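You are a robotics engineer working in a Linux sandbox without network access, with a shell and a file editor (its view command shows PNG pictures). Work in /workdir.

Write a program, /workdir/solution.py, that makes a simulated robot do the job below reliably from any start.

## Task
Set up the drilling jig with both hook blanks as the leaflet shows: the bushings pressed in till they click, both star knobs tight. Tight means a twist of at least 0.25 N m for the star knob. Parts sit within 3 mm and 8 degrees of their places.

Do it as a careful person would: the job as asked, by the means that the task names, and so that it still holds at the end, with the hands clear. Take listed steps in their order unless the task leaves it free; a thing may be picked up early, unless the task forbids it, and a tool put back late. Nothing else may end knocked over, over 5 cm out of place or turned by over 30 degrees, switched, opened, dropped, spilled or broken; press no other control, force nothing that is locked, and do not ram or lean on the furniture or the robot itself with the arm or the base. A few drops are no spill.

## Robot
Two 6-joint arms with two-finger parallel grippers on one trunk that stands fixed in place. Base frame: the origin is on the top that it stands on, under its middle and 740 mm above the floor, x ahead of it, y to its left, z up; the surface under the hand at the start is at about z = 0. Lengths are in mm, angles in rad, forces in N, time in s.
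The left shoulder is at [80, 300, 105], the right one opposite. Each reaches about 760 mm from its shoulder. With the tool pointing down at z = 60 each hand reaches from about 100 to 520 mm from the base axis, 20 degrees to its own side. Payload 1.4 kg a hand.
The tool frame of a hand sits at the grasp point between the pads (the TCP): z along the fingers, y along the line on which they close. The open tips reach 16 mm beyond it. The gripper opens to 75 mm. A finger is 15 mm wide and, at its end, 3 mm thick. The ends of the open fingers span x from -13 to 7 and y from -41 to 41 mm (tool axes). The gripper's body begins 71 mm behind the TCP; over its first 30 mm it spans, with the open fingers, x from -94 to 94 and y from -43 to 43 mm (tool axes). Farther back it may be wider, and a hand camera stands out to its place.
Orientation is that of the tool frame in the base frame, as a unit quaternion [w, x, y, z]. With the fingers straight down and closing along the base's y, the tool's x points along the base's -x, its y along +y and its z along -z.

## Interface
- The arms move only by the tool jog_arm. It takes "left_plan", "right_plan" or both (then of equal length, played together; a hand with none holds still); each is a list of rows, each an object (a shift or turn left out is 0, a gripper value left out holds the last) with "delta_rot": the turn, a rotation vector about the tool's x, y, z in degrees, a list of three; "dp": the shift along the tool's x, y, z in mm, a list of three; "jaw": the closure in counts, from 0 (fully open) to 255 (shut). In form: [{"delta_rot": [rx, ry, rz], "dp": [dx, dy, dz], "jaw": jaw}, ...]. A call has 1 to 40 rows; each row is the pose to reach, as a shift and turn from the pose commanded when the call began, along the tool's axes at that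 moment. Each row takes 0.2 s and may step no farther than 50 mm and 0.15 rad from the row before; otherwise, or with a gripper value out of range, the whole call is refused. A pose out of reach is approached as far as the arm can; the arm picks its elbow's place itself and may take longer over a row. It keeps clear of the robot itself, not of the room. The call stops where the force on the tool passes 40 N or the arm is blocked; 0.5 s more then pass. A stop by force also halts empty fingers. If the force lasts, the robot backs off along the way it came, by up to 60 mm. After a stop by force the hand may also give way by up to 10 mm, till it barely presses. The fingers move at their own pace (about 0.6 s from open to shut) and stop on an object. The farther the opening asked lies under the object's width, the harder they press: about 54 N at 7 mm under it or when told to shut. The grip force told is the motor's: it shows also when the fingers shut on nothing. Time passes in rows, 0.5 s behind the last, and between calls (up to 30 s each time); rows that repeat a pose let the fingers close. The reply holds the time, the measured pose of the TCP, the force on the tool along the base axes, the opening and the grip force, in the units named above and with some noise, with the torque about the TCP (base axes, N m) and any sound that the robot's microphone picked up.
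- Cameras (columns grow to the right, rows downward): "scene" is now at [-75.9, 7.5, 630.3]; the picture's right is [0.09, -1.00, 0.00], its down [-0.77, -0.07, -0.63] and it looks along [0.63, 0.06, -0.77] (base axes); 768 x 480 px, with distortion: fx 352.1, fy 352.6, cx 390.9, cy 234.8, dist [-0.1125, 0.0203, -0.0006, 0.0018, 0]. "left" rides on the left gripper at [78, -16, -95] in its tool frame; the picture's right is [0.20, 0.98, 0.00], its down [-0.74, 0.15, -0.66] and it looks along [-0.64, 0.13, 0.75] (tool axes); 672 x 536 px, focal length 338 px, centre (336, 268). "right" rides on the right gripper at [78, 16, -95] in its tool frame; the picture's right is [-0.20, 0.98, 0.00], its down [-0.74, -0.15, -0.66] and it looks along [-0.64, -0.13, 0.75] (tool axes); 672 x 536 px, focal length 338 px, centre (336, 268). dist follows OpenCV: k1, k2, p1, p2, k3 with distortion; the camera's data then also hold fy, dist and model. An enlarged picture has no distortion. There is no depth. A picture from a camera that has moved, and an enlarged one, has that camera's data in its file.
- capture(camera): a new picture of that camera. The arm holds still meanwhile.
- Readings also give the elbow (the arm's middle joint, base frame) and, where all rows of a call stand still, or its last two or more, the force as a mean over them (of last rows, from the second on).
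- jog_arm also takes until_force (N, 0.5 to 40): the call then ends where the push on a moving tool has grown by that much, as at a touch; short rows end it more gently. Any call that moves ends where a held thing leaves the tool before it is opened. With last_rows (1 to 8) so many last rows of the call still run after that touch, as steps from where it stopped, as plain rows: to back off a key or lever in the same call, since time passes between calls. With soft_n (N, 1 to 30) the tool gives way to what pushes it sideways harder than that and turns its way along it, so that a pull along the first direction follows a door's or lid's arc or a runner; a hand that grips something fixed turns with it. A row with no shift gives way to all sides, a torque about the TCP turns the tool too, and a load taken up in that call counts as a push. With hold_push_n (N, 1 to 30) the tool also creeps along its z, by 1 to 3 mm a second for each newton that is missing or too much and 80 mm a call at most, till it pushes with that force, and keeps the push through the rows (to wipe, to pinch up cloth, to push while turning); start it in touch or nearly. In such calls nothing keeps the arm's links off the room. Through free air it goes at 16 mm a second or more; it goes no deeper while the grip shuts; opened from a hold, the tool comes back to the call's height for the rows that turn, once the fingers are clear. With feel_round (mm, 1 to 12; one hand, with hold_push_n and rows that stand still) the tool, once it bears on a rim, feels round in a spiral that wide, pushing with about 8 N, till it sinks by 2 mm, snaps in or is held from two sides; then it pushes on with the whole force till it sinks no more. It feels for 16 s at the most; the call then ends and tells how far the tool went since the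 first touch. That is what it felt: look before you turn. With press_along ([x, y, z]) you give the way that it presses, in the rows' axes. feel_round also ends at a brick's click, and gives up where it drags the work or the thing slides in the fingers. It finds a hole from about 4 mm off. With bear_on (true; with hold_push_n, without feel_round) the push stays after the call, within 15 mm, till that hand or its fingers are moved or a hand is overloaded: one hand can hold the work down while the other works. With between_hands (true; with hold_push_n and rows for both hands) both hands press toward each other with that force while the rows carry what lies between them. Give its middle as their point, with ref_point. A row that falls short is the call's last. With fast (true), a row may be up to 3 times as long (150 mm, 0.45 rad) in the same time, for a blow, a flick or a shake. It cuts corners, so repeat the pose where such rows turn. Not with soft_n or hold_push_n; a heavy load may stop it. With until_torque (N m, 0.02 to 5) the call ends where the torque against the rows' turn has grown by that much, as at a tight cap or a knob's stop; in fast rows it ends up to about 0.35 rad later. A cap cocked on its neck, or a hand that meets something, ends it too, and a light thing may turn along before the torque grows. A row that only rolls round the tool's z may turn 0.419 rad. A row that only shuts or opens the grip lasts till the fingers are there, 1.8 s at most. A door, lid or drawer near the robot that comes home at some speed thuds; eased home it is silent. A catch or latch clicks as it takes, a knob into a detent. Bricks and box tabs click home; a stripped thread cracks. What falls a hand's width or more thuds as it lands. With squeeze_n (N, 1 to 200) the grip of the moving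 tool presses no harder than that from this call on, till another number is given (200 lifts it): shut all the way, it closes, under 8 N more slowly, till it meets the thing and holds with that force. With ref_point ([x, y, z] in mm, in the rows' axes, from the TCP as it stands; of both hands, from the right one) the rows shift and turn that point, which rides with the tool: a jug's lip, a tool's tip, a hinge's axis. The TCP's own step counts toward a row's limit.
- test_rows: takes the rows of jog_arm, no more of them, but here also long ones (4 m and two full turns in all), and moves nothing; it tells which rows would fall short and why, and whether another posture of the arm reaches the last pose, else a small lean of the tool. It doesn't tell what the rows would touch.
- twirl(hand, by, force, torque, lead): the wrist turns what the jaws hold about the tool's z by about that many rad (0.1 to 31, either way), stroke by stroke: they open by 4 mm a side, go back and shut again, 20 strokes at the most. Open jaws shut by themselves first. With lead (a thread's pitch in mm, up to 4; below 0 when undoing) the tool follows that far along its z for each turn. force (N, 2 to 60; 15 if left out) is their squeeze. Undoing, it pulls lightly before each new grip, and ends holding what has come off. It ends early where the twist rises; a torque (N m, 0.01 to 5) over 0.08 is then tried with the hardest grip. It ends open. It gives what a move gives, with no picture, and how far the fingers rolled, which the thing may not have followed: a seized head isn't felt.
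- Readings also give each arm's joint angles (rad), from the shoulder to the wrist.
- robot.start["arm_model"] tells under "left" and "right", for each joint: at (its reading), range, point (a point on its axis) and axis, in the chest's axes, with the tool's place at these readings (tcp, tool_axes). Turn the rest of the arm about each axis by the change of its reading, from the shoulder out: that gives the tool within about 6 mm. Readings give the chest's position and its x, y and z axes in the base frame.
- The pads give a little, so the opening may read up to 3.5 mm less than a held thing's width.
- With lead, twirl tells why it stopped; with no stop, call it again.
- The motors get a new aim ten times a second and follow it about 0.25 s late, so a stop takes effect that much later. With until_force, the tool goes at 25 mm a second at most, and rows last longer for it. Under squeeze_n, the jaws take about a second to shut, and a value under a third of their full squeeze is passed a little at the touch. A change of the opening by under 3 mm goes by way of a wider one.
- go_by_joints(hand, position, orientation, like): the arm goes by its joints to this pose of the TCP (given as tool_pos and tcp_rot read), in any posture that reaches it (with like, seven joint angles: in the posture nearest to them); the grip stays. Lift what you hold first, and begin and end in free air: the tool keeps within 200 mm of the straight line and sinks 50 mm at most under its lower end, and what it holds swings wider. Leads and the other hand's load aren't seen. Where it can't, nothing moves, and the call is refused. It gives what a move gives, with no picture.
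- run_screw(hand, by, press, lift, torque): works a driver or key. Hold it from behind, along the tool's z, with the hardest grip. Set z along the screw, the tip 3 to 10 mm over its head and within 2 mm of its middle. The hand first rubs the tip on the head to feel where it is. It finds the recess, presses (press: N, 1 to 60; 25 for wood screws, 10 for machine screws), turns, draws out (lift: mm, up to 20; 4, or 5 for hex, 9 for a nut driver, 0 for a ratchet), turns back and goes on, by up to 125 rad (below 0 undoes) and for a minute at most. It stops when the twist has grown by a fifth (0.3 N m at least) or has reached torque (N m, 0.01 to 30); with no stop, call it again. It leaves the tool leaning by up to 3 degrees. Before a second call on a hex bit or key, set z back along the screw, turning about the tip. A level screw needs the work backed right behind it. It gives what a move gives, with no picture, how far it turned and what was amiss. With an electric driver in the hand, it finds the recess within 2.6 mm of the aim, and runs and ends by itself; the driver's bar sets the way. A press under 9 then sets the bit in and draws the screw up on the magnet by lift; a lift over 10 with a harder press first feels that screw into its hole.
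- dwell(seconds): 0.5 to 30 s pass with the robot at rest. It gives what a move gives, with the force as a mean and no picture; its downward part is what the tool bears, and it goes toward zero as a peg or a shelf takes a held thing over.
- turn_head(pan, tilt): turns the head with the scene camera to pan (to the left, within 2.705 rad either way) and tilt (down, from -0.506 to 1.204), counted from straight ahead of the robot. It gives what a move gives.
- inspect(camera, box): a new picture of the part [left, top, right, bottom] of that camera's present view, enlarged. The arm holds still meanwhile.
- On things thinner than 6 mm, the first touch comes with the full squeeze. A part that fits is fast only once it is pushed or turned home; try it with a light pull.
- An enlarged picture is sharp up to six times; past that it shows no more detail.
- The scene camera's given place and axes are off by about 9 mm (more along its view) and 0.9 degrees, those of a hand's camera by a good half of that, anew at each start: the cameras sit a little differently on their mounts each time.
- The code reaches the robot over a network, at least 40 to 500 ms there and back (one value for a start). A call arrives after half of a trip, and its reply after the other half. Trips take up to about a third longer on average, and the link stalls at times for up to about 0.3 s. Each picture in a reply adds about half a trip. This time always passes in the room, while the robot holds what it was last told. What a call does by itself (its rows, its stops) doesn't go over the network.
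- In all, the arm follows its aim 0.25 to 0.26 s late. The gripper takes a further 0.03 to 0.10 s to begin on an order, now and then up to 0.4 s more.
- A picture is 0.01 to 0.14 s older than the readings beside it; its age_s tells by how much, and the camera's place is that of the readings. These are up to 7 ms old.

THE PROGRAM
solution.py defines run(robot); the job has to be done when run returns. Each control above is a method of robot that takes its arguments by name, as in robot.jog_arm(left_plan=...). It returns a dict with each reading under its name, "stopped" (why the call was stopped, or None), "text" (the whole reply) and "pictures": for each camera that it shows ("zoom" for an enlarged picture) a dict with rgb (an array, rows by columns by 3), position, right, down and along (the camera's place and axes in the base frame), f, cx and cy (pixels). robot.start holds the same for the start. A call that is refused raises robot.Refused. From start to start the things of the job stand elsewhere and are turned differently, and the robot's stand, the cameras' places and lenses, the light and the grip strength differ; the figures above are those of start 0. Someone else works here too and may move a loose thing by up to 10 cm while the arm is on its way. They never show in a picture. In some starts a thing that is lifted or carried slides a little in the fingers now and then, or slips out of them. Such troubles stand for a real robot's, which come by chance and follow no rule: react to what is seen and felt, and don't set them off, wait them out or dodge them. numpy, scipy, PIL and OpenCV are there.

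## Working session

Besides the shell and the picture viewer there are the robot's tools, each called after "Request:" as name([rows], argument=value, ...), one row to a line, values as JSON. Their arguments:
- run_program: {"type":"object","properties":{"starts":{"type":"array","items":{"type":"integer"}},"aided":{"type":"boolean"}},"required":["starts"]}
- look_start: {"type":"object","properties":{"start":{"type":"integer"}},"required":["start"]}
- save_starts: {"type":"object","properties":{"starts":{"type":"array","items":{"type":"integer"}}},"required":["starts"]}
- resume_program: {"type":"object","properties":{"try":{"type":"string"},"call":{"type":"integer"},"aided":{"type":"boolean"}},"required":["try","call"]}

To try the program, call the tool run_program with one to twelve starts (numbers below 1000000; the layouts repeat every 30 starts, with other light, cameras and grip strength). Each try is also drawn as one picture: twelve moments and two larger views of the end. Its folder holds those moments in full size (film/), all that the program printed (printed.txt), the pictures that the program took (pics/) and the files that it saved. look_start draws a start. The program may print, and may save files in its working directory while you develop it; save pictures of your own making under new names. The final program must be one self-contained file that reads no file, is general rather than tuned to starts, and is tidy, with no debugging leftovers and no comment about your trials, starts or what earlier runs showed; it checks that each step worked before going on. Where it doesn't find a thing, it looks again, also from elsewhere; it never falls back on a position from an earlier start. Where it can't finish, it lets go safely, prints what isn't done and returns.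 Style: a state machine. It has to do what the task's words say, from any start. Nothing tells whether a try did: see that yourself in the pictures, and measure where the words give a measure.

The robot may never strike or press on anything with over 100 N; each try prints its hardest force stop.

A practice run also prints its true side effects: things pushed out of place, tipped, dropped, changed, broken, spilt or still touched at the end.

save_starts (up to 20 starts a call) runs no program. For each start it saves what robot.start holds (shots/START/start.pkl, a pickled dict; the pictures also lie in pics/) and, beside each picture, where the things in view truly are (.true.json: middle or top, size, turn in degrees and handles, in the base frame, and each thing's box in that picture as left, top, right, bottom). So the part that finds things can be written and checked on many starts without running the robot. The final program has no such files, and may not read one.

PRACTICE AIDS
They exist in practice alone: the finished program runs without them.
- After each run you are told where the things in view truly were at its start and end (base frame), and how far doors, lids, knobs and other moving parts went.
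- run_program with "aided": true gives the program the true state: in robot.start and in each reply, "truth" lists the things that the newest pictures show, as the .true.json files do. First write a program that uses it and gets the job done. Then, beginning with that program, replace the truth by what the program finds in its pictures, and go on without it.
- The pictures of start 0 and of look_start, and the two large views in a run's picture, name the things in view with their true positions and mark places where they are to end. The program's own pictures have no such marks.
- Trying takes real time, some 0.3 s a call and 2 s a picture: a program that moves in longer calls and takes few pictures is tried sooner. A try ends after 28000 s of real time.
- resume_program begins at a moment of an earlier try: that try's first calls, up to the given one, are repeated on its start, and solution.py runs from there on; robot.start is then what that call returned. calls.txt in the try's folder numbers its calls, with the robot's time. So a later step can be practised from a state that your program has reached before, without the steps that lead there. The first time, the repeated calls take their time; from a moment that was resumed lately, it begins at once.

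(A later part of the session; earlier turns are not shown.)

```bash
cd /workdir; cat dev/log.py; cat tools/build.py tools/tr.sh tools/sub.py tools/dev.py tools/fits.py tools/finds.py; ls dev runs | tail -40
```

```text
# ---- development only: logging
import pickle, time, traceback
np.set_printoptions(precision=2, suppress=True, linewidth=200)
LOG = {'calls': [], 'fits': [], 'states': []}
SHAPES = {id(v): k for k, v in dict(TABLE=TABLE, BOARD=BOARD, FITTINGS=FITTINGS, BASE=BASE, LEAFLET=LEAFLET, POST=POST, PEDESTAL=PEDESTAL, PALM=PALM).items()}
SHAPES.update({id(v): f'FINGERS[{k}]' for k, v in FINGERS.items()}); SHAPES.update({id(v): f'LIMBS[{k}]' for k, v in enumerate(LIMBS)})
for _n in ('PLATE', 'BLANK', 'BAR', 'BUSHING', 'KNOB'):
    SHAPES[id(eval(_n))] = _n; SHAPES[id(eval(_n).shape)] = _n + '.shape'
    SHAPES.update({id(g): f'{_n}.grips[{k}]' for k, g in enumerate(eval(_n).grips)})
NOW = {'job': None, 'truth': None}
VERBOSE = True
say, TRACE = print, []
def print(*a): TRACE.append(' '.join(map(str, a)))
_call = Link.call
def call(self, control, **kw):
    reply = _call(self, control, **kw)
    n = len(LOG['calls']) + 1
    for name, p in reply.get('pictures', {}).items(): p['file'] = f'{n + 1:03d}_{name}.png'
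    if reply.get('truth'): NOW['truth'] = reply['truth']
    LOG['calls'].append((control, kw, {k: v for k, v in reply.items() if k not in ('pictures', 'truth')}))
    if control not in ('capture', 'inspect', 'turn_head') and VERBOSE:
        h = kw.get('hand') or ('left' if 'left_plan' in kw else 'right'); arm = NOW['job'].arms[h == 'right']
        rows = kw.get(h + '_plan', [])
        extra = [l for l in reply['text'].split('\n') if not l.startswith(('time:', 'left_', 'right_', 'chest', 'head', 'left joints', 'right joints', 'truth'))]
        print(f"    #{n} t{reply['time']:.1f} {control[:5]} {h[0]} n{len(rows)}", {k: v for k, v in kw.items() if 'plan' not in k and k != 'press_along'} or '', 'tool', arm.tool[:3, 3], 'F', reply[h + '_wrist_force'], 'Tz', reply[h + '_torque'][2], 'w', arm.width, reply[h + '_grasp_force'], reply['stopped'] or '', ' | '.join(extra)[:400])
    return reply
Link.call = call
_view = View.__init__
def view_init(self, picture, T):
    _view(self, picture, T); self.meta = {k: v for k, v in picture.items() if k != 'rgb'}
View.__init__ = view_init
def packed(bodies): return {n: (SHAPES.get(id(s)), T.copy()) for n, (s, T) in bodies.items()}
_align = align
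def align(views, bodies, names, pivot, sigma, axes=np.eye(3), riders=(), **kw):
    t = time.process_time(); fit = _align(views, bodies, names, pivot, sigma, axes, riders, **kw)
    LOG['fits'].append(dict(views=[(v.meta, v.pose.copy()) for v in views], bodies=packed(bodies), names=list(names), pivot=np.array(pivot, float), sigma=np.array(sigma, float), axes=axes.copy(), riders=list(riders), move=fit.move, support=fit.support, count=fit.count))
    if VERBOSE and names[0] not in ('part', 'leaflet'): print(f"      fit{len(LOG['fits']) - 1} {views[0].meta.get('file')} {names[0]} sup {fit.support:.2f} n{fit.count}", (apply(fit.move, pivot) - pivot) @ axes, rot_vector(fit.move) @ axes / DEG, f'{time.process_time() - t:.1f}s')
    return fit
def freeze(o, seen):
    if isinstance(o, Link): return ('@', 'LINK')
    if isinstance(o, (Planner, Terrain)): return None
    if isinstance(o, Counter): return ('@', 'Counter()')
    if isinstance(o, View): return ('@view', o.meta, o.pose.copy(), o.rgb.shape)
    if isinstance(o, State): return ('@', 'State.' + o.name)
    if isinstance(o, (Shape, Kind, Grip)): return ('@', SHAPES[id(o)])
    if isinstance(o, (list, tuple)): return type(o)(freeze(x, seen) for x in o)
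    if isinstance(o, dict): return {k: freeze(v, seen) for k, v in o.items()}
    if hasattr(o, '__dict__'):
        if id(o) in seen: return ('@ref', seen[id(o)])
        seen[id(o)] = len(seen)
        return ('@obj', type(o).__name__, seen[id(o)], freeze(o.__dict__, seen))
    return o
def thaw(o, seen, link):
    if isinstance(o, tuple) and o and isinstance(o[0], str) and o[0].startswith('@'):
        if o[0] == '@': return link if o[1] == 'LINK' else eval(o[1])
        if o[0] == '@view': return View({**o[1], 'rgb': np.zeros(o[3])}, o[2])
        if o[0] == '@ref': return seen[o[1]]
        x = seen[o[2]] = object.__new__(eval(o[1])); x.__dict__.update(thaw(o[3], seen, link)); return x
    if isinstance(o, (list, tuple)): return type(o)(thaw(x, seen, link) for x in o)
    if isinstance(o, dict): return {k: thaw(v, seen, link) for k, v in o.items()}
    return o
def logged(state):
    inner = getattr(Job, state.name.lower())
    def method(self):
        n = len(LOG['calls']); tr = self.transfer
        LOG['states'].append((n, state.name, freeze(self, {}), {k: v for k, v in self.link.readings.items() if k not in ('pictures', 'truth', 'arm_model')}))
        print(f"== [{len(LOG['states']) - 1}] call {n} t{self.link.readings['time']:.0f} {state.name}", self.seat.name if self.seat else '', f'{tr.arm.name} lean {math.degrees(math.atan2(-tr.pick[2, 0], -tr.pick[2, 2])):.0f} cost {tr.cost:.1f} final {tr.final}' if tr and state.name in ('APPROACH', 'GRASP') else '')
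        return inner(self)
    setattr(Job, state.name.lower(), method)
for _s in State:
    if _s is not State.END: logged(_s)
_finds = Finder.finds
def finds(self, *a):
    t = time.process_time(); out = _finds(self, *a)
    LOG.setdefault('finds', []).append(dict(view=(self.view.meta, self.view.pose.copy()), kind=SHAPES[id(self.kind)], bodies=packed(self.bodies), args=a, out=[(f.pose, f.score) for f in out]))
    print(f"      find{len(LOG['finds']) - 1} {self.view.meta.get('file')} {self.kind.name} {time.process_time() - t:.1f}s", *(f"| {f.score:.2f} {f.pose[:3, 3].round(1)} t{math.degrees(math.acos(np.clip(f.pose[2, 2], -1, 1))):.0f} y{heading(f.pose) / DEG:.0f}" for f in out if f.score > .15))
    return out
Finder.finds = finds
_misfit = Job.misfit
def misfit(self, T):
    out = _misfit(self, T); print('   misfit', np.round(out, 1)); return out
Job.misfit = misfit
RESUME = None
def run(robot):
    NOW['truth'] = robot.start.get('truth')
    job, state = Job(robot), State.ORIENT
    if RESUME:
        import base64, zlib
        n, name, frozen, readings = pickle.loads(zlib.decompress(base64.b64decode(RESUME)))
        link = job.link; link.readings = {**readings, **robot.start}
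        fresh = job; job = thaw(frozen, {}, link); state = State[name]
        for a, b in [(job, fresh), (job.sight, fresh.sight), (job.world, fresh.world), *zip(job.arms, fresh.arms), *zip(job.world.seats, fresh.world.seats)]:
            for k, v in b.__dict__.items(): a.__dict__.setdefault(k, v)
        if job.part and job.seat and job.part.name in job.world.things: job.planner = Planner(job.world, job.arms, job.part, job.seat)
    NOW['job'] = job
    try:
        job.run(state)
    except Exception:
        say(traceback.format_exc()[-600:]); print(traceback.format_exc())
    finally:
        for arm in job.arms: print(arm.name, 'errors', arm.model.errors[:3], arm.model.errors[3:] / DEG, 'mount', arm.mount[:3, 3])
        LOG['world'] = packed(job.world.bodies())
        pickle.dump(LOG, open('log.pkl', 'wb')); open('trace.txt', 'w').write('\n'.join(TRACE) + '\n')
        say(' / '.join(t[:110] for t in TRACE if not t.startswith((' ', '==', 'left errors', 'right errors')))[-700:])
import glob,sys
src=''.join(open(f).read() for f in sorted(glob.glob('/workdir/src/*.py'))).rstrip()+'\n'
extra=''.join('\n\n'+open(f).read() for f in sys.argv[1:])
open('/workdir/solution.py','w').write(src+extra)
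compile(src+extra,'solution.py','exec')
print(len(src.split('\n')),'lines')
#!/bin/bash
# usage: tr.sh RUN first_state last_state [all]
f=$(ls -d /workdir/runs/$1*|head -1)/trace.txt
if [ -z "$2" ]; then grep -v '^    #\|^      ' $f | cut -c1-150; exit; fi
awk -v a=$2 -v b=$3 '/^== \[/{split($2,p,/[][]/); n=p[2]+0} n>=a&&n<=b' $f | { if [ -z "$4" ]; then grep -v ' board sup 0\.[6-9]\| base sup 0\.[6-9]'; else cat; fi; } | sed -E "s/ +/ /g; s/\[ /[/g; s/ jog_a//; s/ [0-9.]+s$//; s/'//g; s/hold_push_n: /hp/; s/_(left|right|zoom).png//; s/; the commanded pose.*//" | cut -c1-230
def sub(p,*pairs):
    p='/workdir/'+p; s=open(p).read()
    for a,b in pairs:
        assert a in s,(p,a)
        s=s.replace(a,b)
    open(p,'w').write(s)
import pickle, glob, json, os, sys, time
exec(''.join(open(f).read() for f in sorted(glob.glob('/workdir/src/*.py'))))
np.set_printoptions(precision=2,suppress=True,linewidth=170)
def qpose(p,q): return pose(p,Rotation.from_quat(np.roll(q,-1)).as_matrix())
def overlay(view,bodies,names,out=None,sc=1):
    d=Drawing(view,bodies); e=Edges(d,bodies,names,2)
    im=cv2.resize(np.clip(view.rgb[...,::-1],0,255).astype(np.uint8),None,fx=sc,fy=sc,interpolation=cv2.INTER_CUBIC)
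    for (u,v),o in zip(e.uv,e.outline): cv2.circle(im,(int(((u+.5)*sc-.5)*16),int(((v+.5)*sc-.5)*16)),10,(255,0,255) if o else (0,255,255),-1,cv2.LINE_AA,4)
    if out: cv2.imwrite(out,im)
    return im
def grid(ims,cols,out,sc=1):
    ims=[cv2.resize(i,None,fx=sc,fy=sc,interpolation=cv2.INTER_AREA) for i in ims]
    H=max(i.shape[0] for i in ims);W=max(i.shape[1] for i in ims); M=np.zeros(((len(ims)+cols-1)//cols*H,cols*W,3),np.uint8)
    for k,i in enumerate(ims): M[k//cols*H:k//cols*H+i.shape[0],k%cols*W:k%cols*W+i.shape[1]]=i
    cv2.imwrite(out,M)
NAMED={'red nest plate':PLATE,'guide bar':BAR,'hook blank':BLANK,'drill bushing':BUSHING,'star knob':KNOB}
def truth(s): return json.load(open(f'shots/{s%30}/pics/000_scene.true.json'))['things']
class FakeRobot:
    Refused=RuntimeError
    def __init__(s,n): s.start=pickle.load(open(f'shots/{n}/start.pkl','rb'))
def load(run):
    """log of a run, with the picture files of its fits resolved"""
    run=run if run.startswith('runs') else glob.glob(f'runs/{run}*')[0]
    L=pickle.load(open(run+'/log.pkl','rb')); L['run']=run
    files=[f for f in sorted(glob.glob(run+'/pics/*.png')) if not os.path.basename(f).startswith('000_')]
    names=[f'{k+2:03d}_'+('zoom' if c=='inspect' else kw['camera'])+'.png' for k,(c,kw,r) in enumerate(L['calls']) if c in('capture','inspect')]
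    L['files']=dict(zip(names,files[len(files)-len(names):])); return L
def view_of(L,meta,T): return View({**meta,'rgb':cv2.imread(L['files'][meta['file']])[...,::-1]},T.copy())
def unpacked(b): return {n:(eval(s),T) for n,(s,T) in b.items()}
def fit_args(L,k):
    f=L['fits'][k]; return [view_of(L,*v) for v in f['views']],unpacked(f['bodies']),f['names'],f['pivot'],f['sigma'],f['axes'],f['riders']
def fit_picture(L,k,sc=1):
    f=L['fits'][k]; views,bodies,names,*_=fit_args(L,k)
    moved={n:(s,f['move']@T if n in names or n in f['riders'] else T) for n,(s,T) in bodies.items()}
    im=overlay(views[0],moved,names,sc=sc); cv2.putText(im,f"{k} {names[0]} {f['support']:.2f}",(5,20),0,.6,(0,0,255),2); return im
exec(open('/workdir/tools/dev.py').read())
L=load(sys.argv[1]); ks=[int(k) for k in sys.argv[4:]]
grid([fit_picture(L,k) for k in ks],int(sys.argv[2]),'/tmp/m.png',float(sys.argv[3]))
# usage: finds.py RUN:k ...   re-runs logged finds, crops with overlay -> /tmp/m.png
exec(open('/workdir/tools/dev.py').read())
def finder_of(L,k):
    f=L['finds'][k]; v=view_of(L,*f['view']); bodies=unpacked(f['bodies']); kind=eval(f['kind'])
    return Finder(v,kind,bodies,Terrain({n:b for n,b in bodies.items() if 'finger' not in n and 'limb' not in n})),f
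def crop(v,kind,T,bodies=None,size=220):
    uv,d=v.project(T[:3,3]); sc=size/(2.9*kind.radius*v.f/d)
    im=overlay(v,{**bodies,'p':(kind.shape,T)},['p'],sc=sc) if bodies is not None else cv2.resize(np.clip(v.rgb[...,::-1]*1.3,0,255).astype(np.uint8),None,fx=sc,fy=sc,interpolation=cv2.INTER_CUBIC)
    return cv2.getRectSubPix(im,(size,size),tuple(float(a) for a in uv*sc))
def tilt(T): return math.degrees(math.acos(np.clip(T[2,2],-1,1)))
if __name__=='__main__':
    ims=[]; logs={}
    for a in sys.argv[1:]:
        r,k=a.split(':'); L=logs.get(r) or logs.setdefault(r,load(r)); F,f=finder_of(L,int(k)); t=time.time(); out=F.finds(*f['args'])
        print(a,f'{time.time()-t:.1f}s',[(round(o.score,2),o.pose[:3,3].round(1),round(tilt(o.pose))) for o in out])
        if out: ims+=[crop(F.view,F.kind,out[0].pose),crop(F.view,F.kind,out[0].pose,F.bodies)]
    grid(ims,6,'/tmp/m.png')
004_start0
004_start13
004_start8
005_start12
005_start8
006_start8
007_start8
008_start8
009_start8
010_start0
010_start8
011_start0
012_start1
012_start11
012_start13
012_start14
012_start16
012_start18
012_start19
012_start2
012_start3
012_start5
012_start7
012_start9
013_start0
014_start0
015_start0
015_start13
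015_start16
015_start2
015_start4
015_start8
016_start0
016_start13
016_start14
016_start16
016_start2
016_start4
016_start8
016_start9
```

```bash
cd /workdir; cat tools/fake.py tools/plantest.py; bash tools/tr.sh 016_start0 | cut -c1-220 | head -90
```

```text
# offline logic test: python tools/fake.py LAYOUT [slip]   (no physics, ideal arms)
import glob,sys,json,os
exec(''.join(open(f).read() for f in sorted(glob.glob('/workdir/src/*.py'))+['/workdir/dev/log.py']))
NAMED={'red nest plate':PLATE,'guide bar':BAR,'hook blank':BLANK,'drill bushing':BUSHING,'star knob':KNOB}
class Fake:
    class Refused(Exception): pass
    def __init__(s,n,events=()):
        tr=json.load(open(f'/workdir/shots/{n}/pics/000_scene.true.json'))['things']; s.w=World(); s.events=dict(events); s.n=0; s.t=0
        b=np.array([o for o in tr if 'board' in o['name']][0]['centre'])*[1,1,0]; s.B=shift(*-b); s.rng=np.random.default_rng(n)
        seen=list(tr)
        for cam in('left','right'):
            for o in json.load(open(f'/workdir/shots/{n}/pics/000_{cam}.true.json'))['things']:
                if all(o['centre']!=p['centre'] for p in seen): seen.append(o)
        for r in glob.glob(f'/workdir/runs/01[02]_start{n}/log.pkl'): seen=pickle.load(open(r,'rb'))['truth']
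        s.w.add('post',POST,s.B)
        for side in BOTH: s.w.add(f'p{side}',PEDESTAL,s.B@shift(60,300*side,105))
        for o in seen:
            if 'leaflet' in o['name']: s.w.add('leaflet',LEAFLET,pose((o['centre']-b)*[1,1,0])@turn(Z,(o['yaw']+90)*DEG)@shift(-95))
        ter=s.w.terrain()
        for o in seen:
            if o['name'] in NAMED:
                k=NAMED[o['name']]; T=pose(o['centre']-b)@turn(Z,o['yaw']*DEG)@turn(X,o['tilt']*DEG if k.round or o['tilt']>45 else 0)
                s.w.add_part(k,shift(z=-ter.room(apply(T,k.shape.points),-2,0))@T)
        s.tool={h:s.B@shift(399,300*side,130)@turn(Y,180*DEG) for h,side in(('left',1),('right',-1))}; s.width={'left':75.,'right':75.}; s.held={}; s.tq=0
        s.mount={h:Arm(None,h,side).mount for h,side in(('left',1),('right',-1))}; s.head=(0,.86); s.start=s.reply()
    def reply(s,**kw):
        r={'time':s.t,'stopped':None,'text':''}
        for h,T in s.tool.items():
            T=inv(s.B)@T; r.update({h+'_tool_pos':T[:3,3].tolist(),h+'_tcp_rot':np.roll(Rotation.from_matrix(T[:3,:3]).as_quat(),1).tolist(),h+'_gripper_width':round(s.width[h],1),h+'_wrist_force':[0,0,0],h+'_torque':[0,0,round(s.tq,2)],h+'_grasp_force':0})
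        return {**r,**kw}
    def turn_head(s,pan,tilt): s.head=(pan,tilt); return s.reply()
    def capture(s,camera): return {'pictures':{camera:s.shot(camera,None)},'text':'','stopped':None}
    def inspect(s,camera,box): return {'pictures':{'zoom':s.shot(camera,box)},'text':'','stopped':None}
    def shot(s,cam,box):
        W,H,f=(768,480,352) if cam=='scene' else (672,536,338); cx,cy=W/2,H/2; bodies=s.w.bodies()
        if cam=='scene': T=s.B@shift(-76,7,630)@turn(Z,s.head[0])@turn(Y,s.head[1])@pose((0,0,0),np.array([[0,0,1],[-1,0,0],[0,-1,0.]]))
        else:
            T=s.tool[cam]@s.mount[cam]; side=1 if cam=='left' else -1
            bodies.update({f'f{k}':(FINGERS[k,k==side],s.tool[cam]@shift(y=k*s.width[cam]/2)) for k in BOTH})
        if box: z=W/(box[2]-box[0]); f*=z; cx=(cx-box[0])*z; cy=(cy-box[1])*z
        p=dict(rgb=np.zeros((H,W,3)),f=f,cx=cx,cy=cy); v=View(p,T); d=Drawing(v,bodies)
        n=d.planes@T[:3,:3].T; n/=-norm(n,axis=1)[:,None]-1e-12; tone=COLOURS[d.materials,:3].copy(); tone[:,0]+=0.35*(n@np.array([-.3,.3,.9])-.8)
        rgb=np.exp(tone@inv(TONE).T)[d.face]-8; Tb=inv(s.B)@T
        return {**p,'rgb':np.clip(cv2.GaussianBlur(rgb,(0,0),.7)+s.rng.normal(size=rgb.shape)*2,0,255).astype(np.uint8),'position':Tb[:3,3],'right':Tb[:3,0],'down':Tb[:3,1],'along':Tb[:3,2]}
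    def seat_of(s,part):
        for seat in s.w.seats:
            if seat.kind is part.kind and (seat.host=='base' or any(o.name==seat.host and o.part for o in s.w.seats)):
                G=s.w.seat_pose(seat)
                if norm((G-part.pose)[:2,3])<1.6 and part.pose[2,3]<G[2,3]+seat.entry+8 and part.pose[2,2]>.98: return seat,G
        return None,None
    def jog_arm(s,left_plan=None,right_plan=None,hold_push_n=None,until_torque=None,fast=False,**kw):
        h='left' if left_plan else 'right'; rows=left_plan or right_plan; T0=s.tool[h]; out={}; s.n+=1; s.t+=.2*len(rows)+.5; side=1 if h=='left' else -1
        Ts=[T0@pose(r['dp'],rot_matrix(np.array(r['delta_rot'])*DEG)) for r in rows]; assert 0<len(rows)<=40
        d,a=gap(np.array([T0,*Ts[:-1]]),np.array(Ts))
        if d.max()>50*(3 if fast else 1) or a.max()>.15*(3 if fast else 1): raise s.Refused(f'row too long {d.max()} {a.max()}')
        ev=s.events.get(s.n)
        if 'jaw' in rows[0]:
            want=75*(1-rows[0]['jaw']/255)
            if h in s.held and want>s.width[h]+2:
                p,_=s.held.pop(h); seat,G=s.seat_of(p); s.tq=0
                if seat: seat.part=p; p.pose=shift(z=min(p.pose[2,3]-G[2,3],7.3) if p.kind is KNOB else 0)@p.kind.nearest_twin(G,p.pose)
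                else: s.settle(p)
            if h not in s.held:
                for p in s.w.things.values():
                    if p.kind and want<s.width[h]:
                        P=apply(inv(T0)@p.pose,p.shape.points); P=P[(np.abs(P[:,0]+2)<9)&(P[:,2]<16)&(P[:,2]>-10)&(np.abs(P[:,1])<s.width[h]/2+1)]
                        if len(P) and np.ptp(P[:,1])>want+1:
                            s.held[h]=(p,shift(y=-(P[:,1].max()+P[:,1].min())/2)@inv(T0)@p.pose); want=np.ptp(P[:,1])-1
                s.width[h]=want
        for T in Ts:
            if slack(joints_for(side,inv(s.B@shift(60,300*side,105))@T))<-.02: out['text']='out of reach'; break
            prev=s.tool[h]; s.tool[h]=T
            if h in s.held:
                p,hold=s.held[h]; on=any(x.part is p for x in s.w.seats) and p.kind is KNOB
                if on:
                    ang=rot_vector(T@inv(prev))[2]; p.pose=shift(z=ang*1.25/2/math.pi)@p.pose@turn(Z,ang)
                    if p.pose[2,3]<70.5:
                        s.tq+=-ang*9 if not until_torque else .2; p.pose[2,3]=70.5
                        if until_torque: out['stopped']='torque'; break
                else:
                    p.pose=T@hold
                    for x in s.w.seats:
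                        if x.part is p: x.part=None
        if h in s.held and hold_push_n:
            p,hold=s.held[h]; seat,G=s.seat_of(p)
            if seat and s.rng.random()<.7: dz=G[2,3]+seat.let_go-p.pose[2,3]; out['heard']='snap' if hold_push_n>20 and s.rng.random()<.5 else None
            else: dz=-s.w.terrain(p).room(apply(p.pose,p.shape.points),0,0)-1
            s.tool[h]=shift(z=dz)@s.tool[h]; p.pose=s.tool[h]@hold
        elif hold_push_n:
            s.tool[h]=shift(z=-6*(hold_push_n<10))@s.tool[h]; out['heard']='snap' if hold_push_n>20 else None
        if h in s.held and len(rows)>6 and not hold_push_n and not until_torque and s.events.get('slip',0)>s.rng.random():
            p,_=s.held.pop(h); s.width[h]=0; p.pose=shift(-60,-50)@p.pose; s.settle(p); out['stopped']='the held thing left the tool'
        return s.reply(**out)
    def settle(s,p):
        for ax in ([Z] if p.kind.round else [Y,Z]):
            t=turn_onto(p.pose[:3,ax],UP*np.sign(p.pose[2,ax]))
            if norm(t)<.5: p.pose=about(p.pose[:3,3],t)@p.pose
        p.pose=shift(z=-s.w.terrain(p).room(apply(p.pose,p.shape.points),-2,0))@p.pose
if __name__=='__main__':
    os.makedirs(f'/tmp/fake{sys.argv[1]}',exist_ok=True); os.chdir(f'/tmp/fake{sys.argv[1]}'); t=time.time()
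    r=Fake(int(sys.argv[1]),{'slip':float(sys.argv[2])} if len(sys.argv)>2 else {}); run(r)
    say(f'sim {r.t:.0f}s real {time.time()-t:.0f}s pictures',sum(c[0] in('capture','inspect') for c in LOG['calls']),[s.name for s in r.w.seats if not s.part])
exec(open('/workdir/tools/fake.py').read().split("if __name__")[0])
def setup(n):
    r=Fake(n); link=Link(r); arms=[Arm(link,'left',1),Arm(link,'right',-1)]
    for a in arms: a.model.site=r.B@a.stand
    return r,arms
def lean(T): return math.degrees(math.acos(np.clip(-T[2,2],-1,1)))
def chain(r,arms,part,seat):
    out=[]; T0=part.pose
    for k in range(5):
        P=Planner(r.w,arms,part,seat); t=P.transfer()
        if not t: out.append('NONE'); break
        out.append(f'{t.arm.name[0]} w{t.grip.pinch.width} c{t.cost:.1f} lean {lean(t.pick):.0f}>{lean(t.put):.0f}')
        if t.final: break
        part.pose=t.put@inv(t.grip.tool)
        part.pose=t.put@inv(t.pick)@part.pose if False else part.pose; r.settle(part); out[-1]+=f' at {part.pose[:2,3].round()} t{math.degrees(math.acos(np.clip(part.pose[2,2],-1,1))):.0f}'
    part.pose=T0; return out
if __name__=='__main__':
  for n in map(int,sys.argv[1:]):
    r,arms=setup(n); w=r.w
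    for seat in w.seats:
        parts=w.loose(seat.kind)
        if not parts: say(n,seat.name,'no part'); continue
        part=max(parts,key=lambda p:p.pose[1,3]); t=time.time(); c=chain(r,arms,part,seat)
        if len(c)>1 or 'NONE' in c or float(c[0].split()[2][1:])>3: say(n,seat.name,part.pose[:3,3].round(),f't{math.degrees(math.acos(np.clip(part.pose[2,2],-1,1))):.0f}',c,f'{time.time()-t:.1f}s')
        part.pose=w.seat_pose(seat); seat.part=part
== [0] call 0 t0 ORIENT  
== [1] call 16 t33 SURVEY  
== [2] call 19 t33 CHOOSE  
== [3] call 19 t33 APPROACH nest plate left lean 8 cost 1.4 final True
== [4] call 21 t50 GRASP nest plate left lean 9 cost 1.5 final True
== [5] call 28 t57 CARRY nest plate 
== [6] call 30 t62 INSERT nest plate 
   misfit [ 0.5 32.5]
   misfit [ 0.4 12.3]
   misfit [0.8 5.9]
   misfit [0.8 6.7]
== [7] call 41 t84 CHECK nest plate 
   misfit [0.4 0.5]
== [8] call 42 t84 CHOOSE nest plate 
== [9] call 42 t84 APPROACH left blank left lean -0 cost 0.1 final True
== [10] call 45 t87 GRASP left blank left lean 0 cost 0.1 final True
== [11] call 52 t96 CARRY left blank 
== [12] call 54 t101 INSERT left blank 
   misfit [1.5 5.4]
   misfit [0.8 0.9]
   misfit [1.1 0.9]
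== [13] call 64 t119 CHECK left blank 
   misfit [1.7 2.7]
== [14] call 66 t119 CHOOSE left blank 
== [15] call 66 t119 APPROACH right blank right lean -1 cost 0.2 final True
== [16] call 71 t131 GRASP right blank right lean -1 cost 0.2 final True
== [17] call 78 t140 CARRY right blank 
== [18] call 80 t145 INSERT right blank 
   misfit [2.2 7.4]
   misfit [1.3 7.6]
   misfit [0.6 8. ]
   misfit [1.2 2.5]
   misfit [2.5 1.4]
   misfit [1.4 2.7]
== [19] call 96 t185 CHECK right blank 
   misfit [2.9 5.1]
The right blank is not in its place yet.
check: the hook blank is not where it was seen
== [20] call 99 t185 RECOVER right blank 
== [21] call 101 t189 SURVEY right blank 
== [22] call 105 t193 CHOOSE right blank 
== [23] call 105 t193 SEARCH right blank 
== [24] call 107 t205 CHOOSE right blank 
== [25] call 107 t205 EXAMINE right blank 
examine: the hook blank is not where it was seen
== [26] call 109 t214 RECOVER right blank 
== [27] call 110 t216 SURVEY right blank 
== [28] call 114 t220 CHOOSE right blank 
== [29] call 114 t220 SEARCH right blank 
== [30] call 118 t239 CHOOSE right blank 
== [31] call 118 t239 APPROACH right blank right lean 16 cost 4.1 final True
approach: the hook blank is not where it was seen
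== [32] call 120 t244 RECOVER right blank 
== [33] call 122 t248 SURVEY right blank 
survey: the right arm finds no clear way
== [34] call 122 t248 RECOVER right blank 
== [35] call 124 t250 SURVEY right blank 
survey: the right arm finds no clear way
== [36] call 124 t250 RECOVER right blank 
== [37] call 125 t252 SURVEY right blank 
survey: the right arm finds no clear way
== [38] call 125 t252 RECOVER right blank 
== [39] call 126 t253 SURVEY right blank 
survey: the right arm finds no clear way
== [40] call 126 t253 RECOVER right blank 
== [41] call 127 t254 SURVEY right blank 
survey: the right arm finds no clear way
== [42] call 127 t254 RECOVER right blank 
== [43] call 128 t255 SURVEY right blank 
survey: the right arm finds no clear way
== [44] call 128 t255 RECOVER right blank 
== [45] call 129 t256 SURVEY right blank 
survey: the right arm finds no clear way
== [46] call 129 t256 RECOVER right blank 
== [47] call 130 t257 SURVEY right blank 
survey: the right arm finds no clear way
== [48] call 130 t257 RECOVER right blank 
== [49] call 131 t258 SURVEY right blank 
survey: the right arm finds no clear way
== [50] call 131 t258 RECOVER right blank 
== [51] call 132 t259 SURVEY right blank 
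survey: the right arm finds no clear way
== [52] call 132 t259 RECOVER right blank 
== [53] call 133 t260 SURVEY right blank 
survey: the right arm finds no clear way
== [54] call 133 t260 RECOVER right blank 
== [55] call 134 t261 SURVEY right blank 
survey: the right arm finds no clear way
== [56] call 134 t261 GIVE_UP right blank 
== [57] call 134 t261 FINISH right blank 
```

```bash
cd /workdir; bash tools/tr.sh 016_start0 18 24 all | cut -c1-200; python tools/fits.py 016_start0 2 0.9 $(bash tools/tr.sh 016_start0 19 19 all | grep -o 'fit[0-9]* [0-9]* hook' | sed 's/fit//; s/ .*//' | head -2)
```

```text
== [18] call 80 t145 INSERT right blank 
 #81 t149.1 r n19 tool [10.71 -37.62 69.18] F [-0.2, -0.7, -0.5] Tz -0.02 w 23.0 54.4 
 fit221 083 board sup 0.86 n679 [-0.04 0.96 0.91] [0.06 -0.29 0.03]
 fit222 083 base sup 0.86 n276 [-0.02 0.17 0.01] [-0. -0. 0.04]
 fit223 083 nest plate 0 sup 0.76 n187 [0.03 -0.23 0. ] [0. -0. -0.1]
 fit224 084 hook blank 0 sup 0.51 n125 [-1.01 -0.98 1.24] [2.1 -0.65 1.27]
 fit225 084 hook blank 0 sup 0.51 n124 [-0.01 -0.03 0.02] [0.04 -0.01 0.05]
 #84 t154.7 r n19 {hp1.5} tool [10.51 -37.49 61.25] F [0.3, 0.7, 2.8] Tz 0.02 w 23.0 54.1 
 fit226 086 board sup 0.83 n639 [0.4 -0.78 -0.56] [-0.01 0.16 -0.02]
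 fit227 086 hook blank 0 sup 0.62 n76 [0.17 -0.03 -0.32] [0.04 0.09 -0.02]
 misfit [2.2 7.4]
 #86 t160.9 r n25 {hp1.5} tool [9.31 -38.69 61.24] F [-1.2, 0.3, 2.4] Tz 0.0 w 23.0 54.2 
 fit228 088 board sup 0.84 n655 [-0. -0.92 -0.53] [-0.08 0.24 0.04]
 fit229 088 hook blank 0 sup 0.75 n68 [-0.04 -0.01 -0.03] [-0.05 -0.12 -0.07]
 misfit [1.3 7.6]
 #88 t168.3 r n31 {hp1.5} tool [8.81 -39.49 61.33] F [-2.2, -1.9, -0.9] Tz -0.01 w 23.0 54.3 
 fit230 090 board sup 0.81 n648 [-0.04 -1.34 -0.51] [0.05 0.18 0.03]
 fit231 090 hook blank 0 sup 0.63 n78 [0.38 0.59 -0.6 ] [-1.4 0.4 0.04]
 misfit [0.6 8. ]
 #90 t176.9 r n37 {hp1.5} tool [9.77 -39.41 54.97] F [-2.0, -2.5, 0.7] Tz -0.02 w 23.0 53.8 
 fit232 092 board sup 0.78 n645 [-0.13 -1.29 -0.73] [-0.05 0.19 0.03]
 fit233 092 hook blank 0 sup 0.78 n51 [0.32 0.22 -0.38] [-0.49 0.3 -0.2 ]
 misfit [1.2 2.5]
 #92 t180.8 r n13 {hp4} tool [9.97 -39.71 54.56] F [-1.9, -2.4, 3.1] Tz -0.01 w 23.0 53.9 
 misfit [2.5 1.4]
 fit234 094 board sup 0.78 n643 [0.09 -1.58 -0.99] [-0.03 0.25 -0.13]
 fit235 094 hook blank 0 sup 0.70 n57 [0.18 0.18 -0.24] [-0.29 0.15 -0.3 ]
 misfit [1.4 2.7]
 #94 t182.4 r n1 tool [7.58 -40.12 54.97] F [1.4, 2.4, 5.5] Tz -0.02 w 36.7 0.1 
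 #95 t183.7 r n3 tool [7.99 -39.78 72.78] F [-1.6, 0.4, -2.5] Tz -0.01 w 36.7 0.1 
 #96 t184.7 r n1 tool [8.09 -39.91 92.6 ] F [-0.8, -0.6, -1.4] Tz 0.01 w 36.7 0.0 
== [19] call 96 t185 CHECK right blank 
 fit236 098 board sup 0.75 n718 [0.47 -1.68 -0.09] [0.07 0.13 -0.09]
 fit237 098 base sup 0.90 n250 [-0.22 1.24 0. ] [-0. 0. 0.03]
 fit238 098 nest plate 0 sup 0.75 n244 [0.33 -1.35 0. ] [0. -0. 0.45]
 fit239 099 hook blank 0 sup 0.76 n161 [-0.03 -2.61 3.47] [-2.16 -1. 0.32]
 misfit [2.9 5.1]
The right blank is not in its place yet.
 fit240 100 board sup 0.87 n731 [0.01 -0. -0. ] [-0.03 0.03 -0.05]
 find19 100 hook blank
check: the hook blank is not where it was seen
== [20] call 99 t185 RECOVER right blank 
 #100 t187.2 r n1 tool [8.46 -38.17 95.59] F [-0.7, -0.7, 0.6] Tz -0.02 w 49.0 0.0 
 #101 t188.7 r n4 tool [9.6 -37.92 119.71] F [-3.1, -2.9, -1.2] Tz -0.04 w 49.0 0.0 
== [21] call 101 t189 SURVEY right blank 
 #102 t192.7 r n16 tool [169. -343.84 374.91] F [1.5, -0.5, 2.1] Tz 0.02 w 74.9 0.2 
 find20 104 hook blank
 find21 105 hook blank 0.4s | 0.25 [-73.9 -187. 30.5] t9 y-178
 find22 106 hook blank 0.4s | 0.33 [-79.8 -173.7 41. ] t100 y-175
 find23 104 guide bar
 find24 105 guide bar 0.3s | 0.77 [4.9 -181.5 17.3] t0 y0
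 find25 106 guide bar 0.3s | 0.84 [4.8 -181.7 17.1] t0 y0
 find26 104 drill bushing 0.2s | 0.92 [107.5 -38.9 20. ] t0 y0
 find27 105 drill bushing 0.3s | 0.85 [107.6 -38.7 19.9] t0 y4
 find28 106 drill bushing 0.6s | 0.93 [10.3 -326.3 19.9] t0 y3 | 0.85 [107.5 -38.6 20.1] t0 y3
 find29 104 star knob
 find30 105 star knob 2.9s | 0.80 [118.2 -97.8 23.6] t0 y28
 find31 106 star knob 1.3s | 0.79 [118.1 -97.7 23.6] t0 y31
== [22] call 105 t193 CHOOSE right blank 
== [23] call 105 t193 SEARCH right blank 
 #106 t205.2 r n14 tool [-111.31 -451.78 192.38] F [1.5, -0.9, 1.9] Tz -0.01 w 74.9 0.1 
 fit339 108 board sup 0.79 n398 [2.85 0.03 2.51] [-1.19 -0.43 -0.16]
 find32 108 hook blank 1.9s | 0.60 [-202.8 -298.8 6.8] t100 y68 | 0.55 [-12.3 -150. 34.9] t12 y117 | 0.43 [9.5 -70.2 49.7] t12 y-77
== [24] call 107 t205 CHOOSE right blank 
```

View /tmp/m.png

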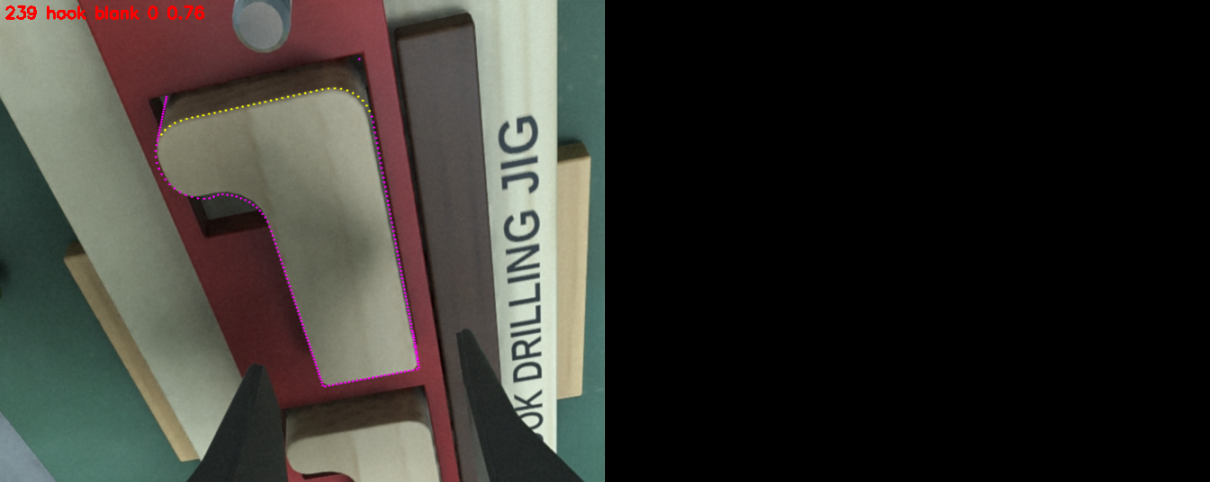

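```bash
cd /workdir; bash tools/tr.sh 016_start0 30 35 | cut -c1-200; echo; bash tools/tr.sh 016_start13 | head -40; grep -m3 -n "robot's body\|robots body" runs/016_start13/trace.txt | cut -c1-700
```

```text
== [30] call 118 t239 CHOOSE right blank 
== [31] call 118 t239 APPROACH right blank right lean 16 cost 4.1 final True
 #119 t244.5 r n17 tool [-351.99 -414.68 85.95] F [-0.5, -0.1, 2.2] Tz 0.0 w 36.7 0.0 
 fit489 121 board sup 0.00 n0 [0. 0. 0.] [0. 0. 0.]
 find48 121 hook blank
approach: the hook blank is not where it was seen
== [32] call 120 t244 RECOVER right blank 
 #121 t246.1 r n1 tool [-351.14 -415.71 85.86] F [-1.5, -0.6, 1.2] Tz 0.02 w 49.0 0.0 
 #122 t247.6 r n4 tool [-352.54 -416.91 109.09] F [0.3, 0.6, -1.4] Tz 0.0 w 49.0 0.1 
== [33] call 122 t248 SURVEY right blank 
survey: the right arm finds no clear way
== [34] call 122 t248 RECOVER right blank 
 #123 t248.8 r n1 tool [-352.83 -416.45 109.47] F [1.4, -0.8, -1.8] Tz 0.03 w 60.8 0.2 
 #124 t250.5 r n4 tool [-352.62 -418.48 133.89] F [-0.2, 0.0, 0.0] Tz 0.03 w 60.8 0.0 
== [35] call 124 t250 SURVEY right blank 
survey: the right arm finds no clear way

== [0] call 0 t0 ORIENT  
== [1] call 16 t31 SURVEY  
== [2] call 19 t31 CHOOSE  
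== [3] call 19 t31 APPROACH nest plate left lean 8 cost 1.4 final True
== [4] call 21 t50 GRASP nest plate left lean 8 cost 1.4 final True
== [5] call 27 t55 CARRY nest plate 
== [6] call 29 t60 INSERT nest plate 
   misfit [ 0.4 32.8]
   misfit [ 1.  11.2]
   misfit [1.  5.3]
   misfit [0.9 6.7]
== [7] call 40 t80 CHECK nest plate 
   misfit [1.1 0.7]
== [8] call 41 t80 CHOOSE nest plate 
== [9] call 41 t80 APPROACH left blank left lean 11 cost 1.1 final True
== [10] call 44 t83 GRASP left blank left lean 11 cost 1.3 final True
== [11] call 51 t90 CARRY left blank 
== [12] call 53 t94 INSERT left blank 
   misfit [2.2 7.3]
   misfit [2.4 0.4]
   misfit [ 2.  -0.8]
   misfit [2.4 0.6]
== [13] call 65 t117 CHECK left blank 
   misfit [0.7 0.7]
== [14] call 67 t117 CHOOSE left blank 
== [15] call 67 t117 APPROACH right blank left lean -7 cost 14.3 final False
== [16] call 70 t121 GRASP right blank left lean -8 cost 14.3 final False
grasp: the left arm fell short
== [17] call 71 t124 RECOVER right blank 
== [18] call 73 t126 SURVEY right blank 
== [19] call 77 t131 CHOOSE right blank 
== [20] call 77 t131 APPROACH right blank left lean -7 cost 14.3 final False
approach: the left arm fell short
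== [21] call 78 t152 RECOVER right blank 
== [22] call 80 t154 SURVEY right blank 
== [23] call 84 t159 CHOOSE right blank 
== [24] call 84 t159 APPROACH right blank left lean -7 cost 14.3 final False
approach: the left arm fell short
== [25] call 85 t179 RECOVER right blank 
== [26] call 87 t181 SURVEY right blank 
125:    #71 t123.9 jog_a l n2  tool [-158.52  249.97   69.76] F [0.6, -0.1, 1.3] Tz -0.01 w 36.9 0.1  left hand out of reach, approached as far as the arm can: row 1 (row 1: the arm would meet the robot's body; short by 4.0 mm and 0.0 rad)
146:    #78 t151.5 jog_a l n22  tool [-149.39  241.61   92.86] F [-0.9, -0.1, 1.7] Tz -0.03 w 36.9 0.0  left hand out of reach, approached as far as the arm can: row 22 (row 22: the arm would meet the robot's body; short by 15.0 mm and 0.07 rad)
167:    #85 t178.6 jog_a l n21  tool [-150.38  242.57   94.04] F [-0.7, -0.5, 0.7] Tz 0.0 w 36.9 0.1  left hand out of reach, approached as far as the arm can: row 21 (row 21: the arm would meet the robot's body; short by 13.0 mm and 0.052 rad)
```

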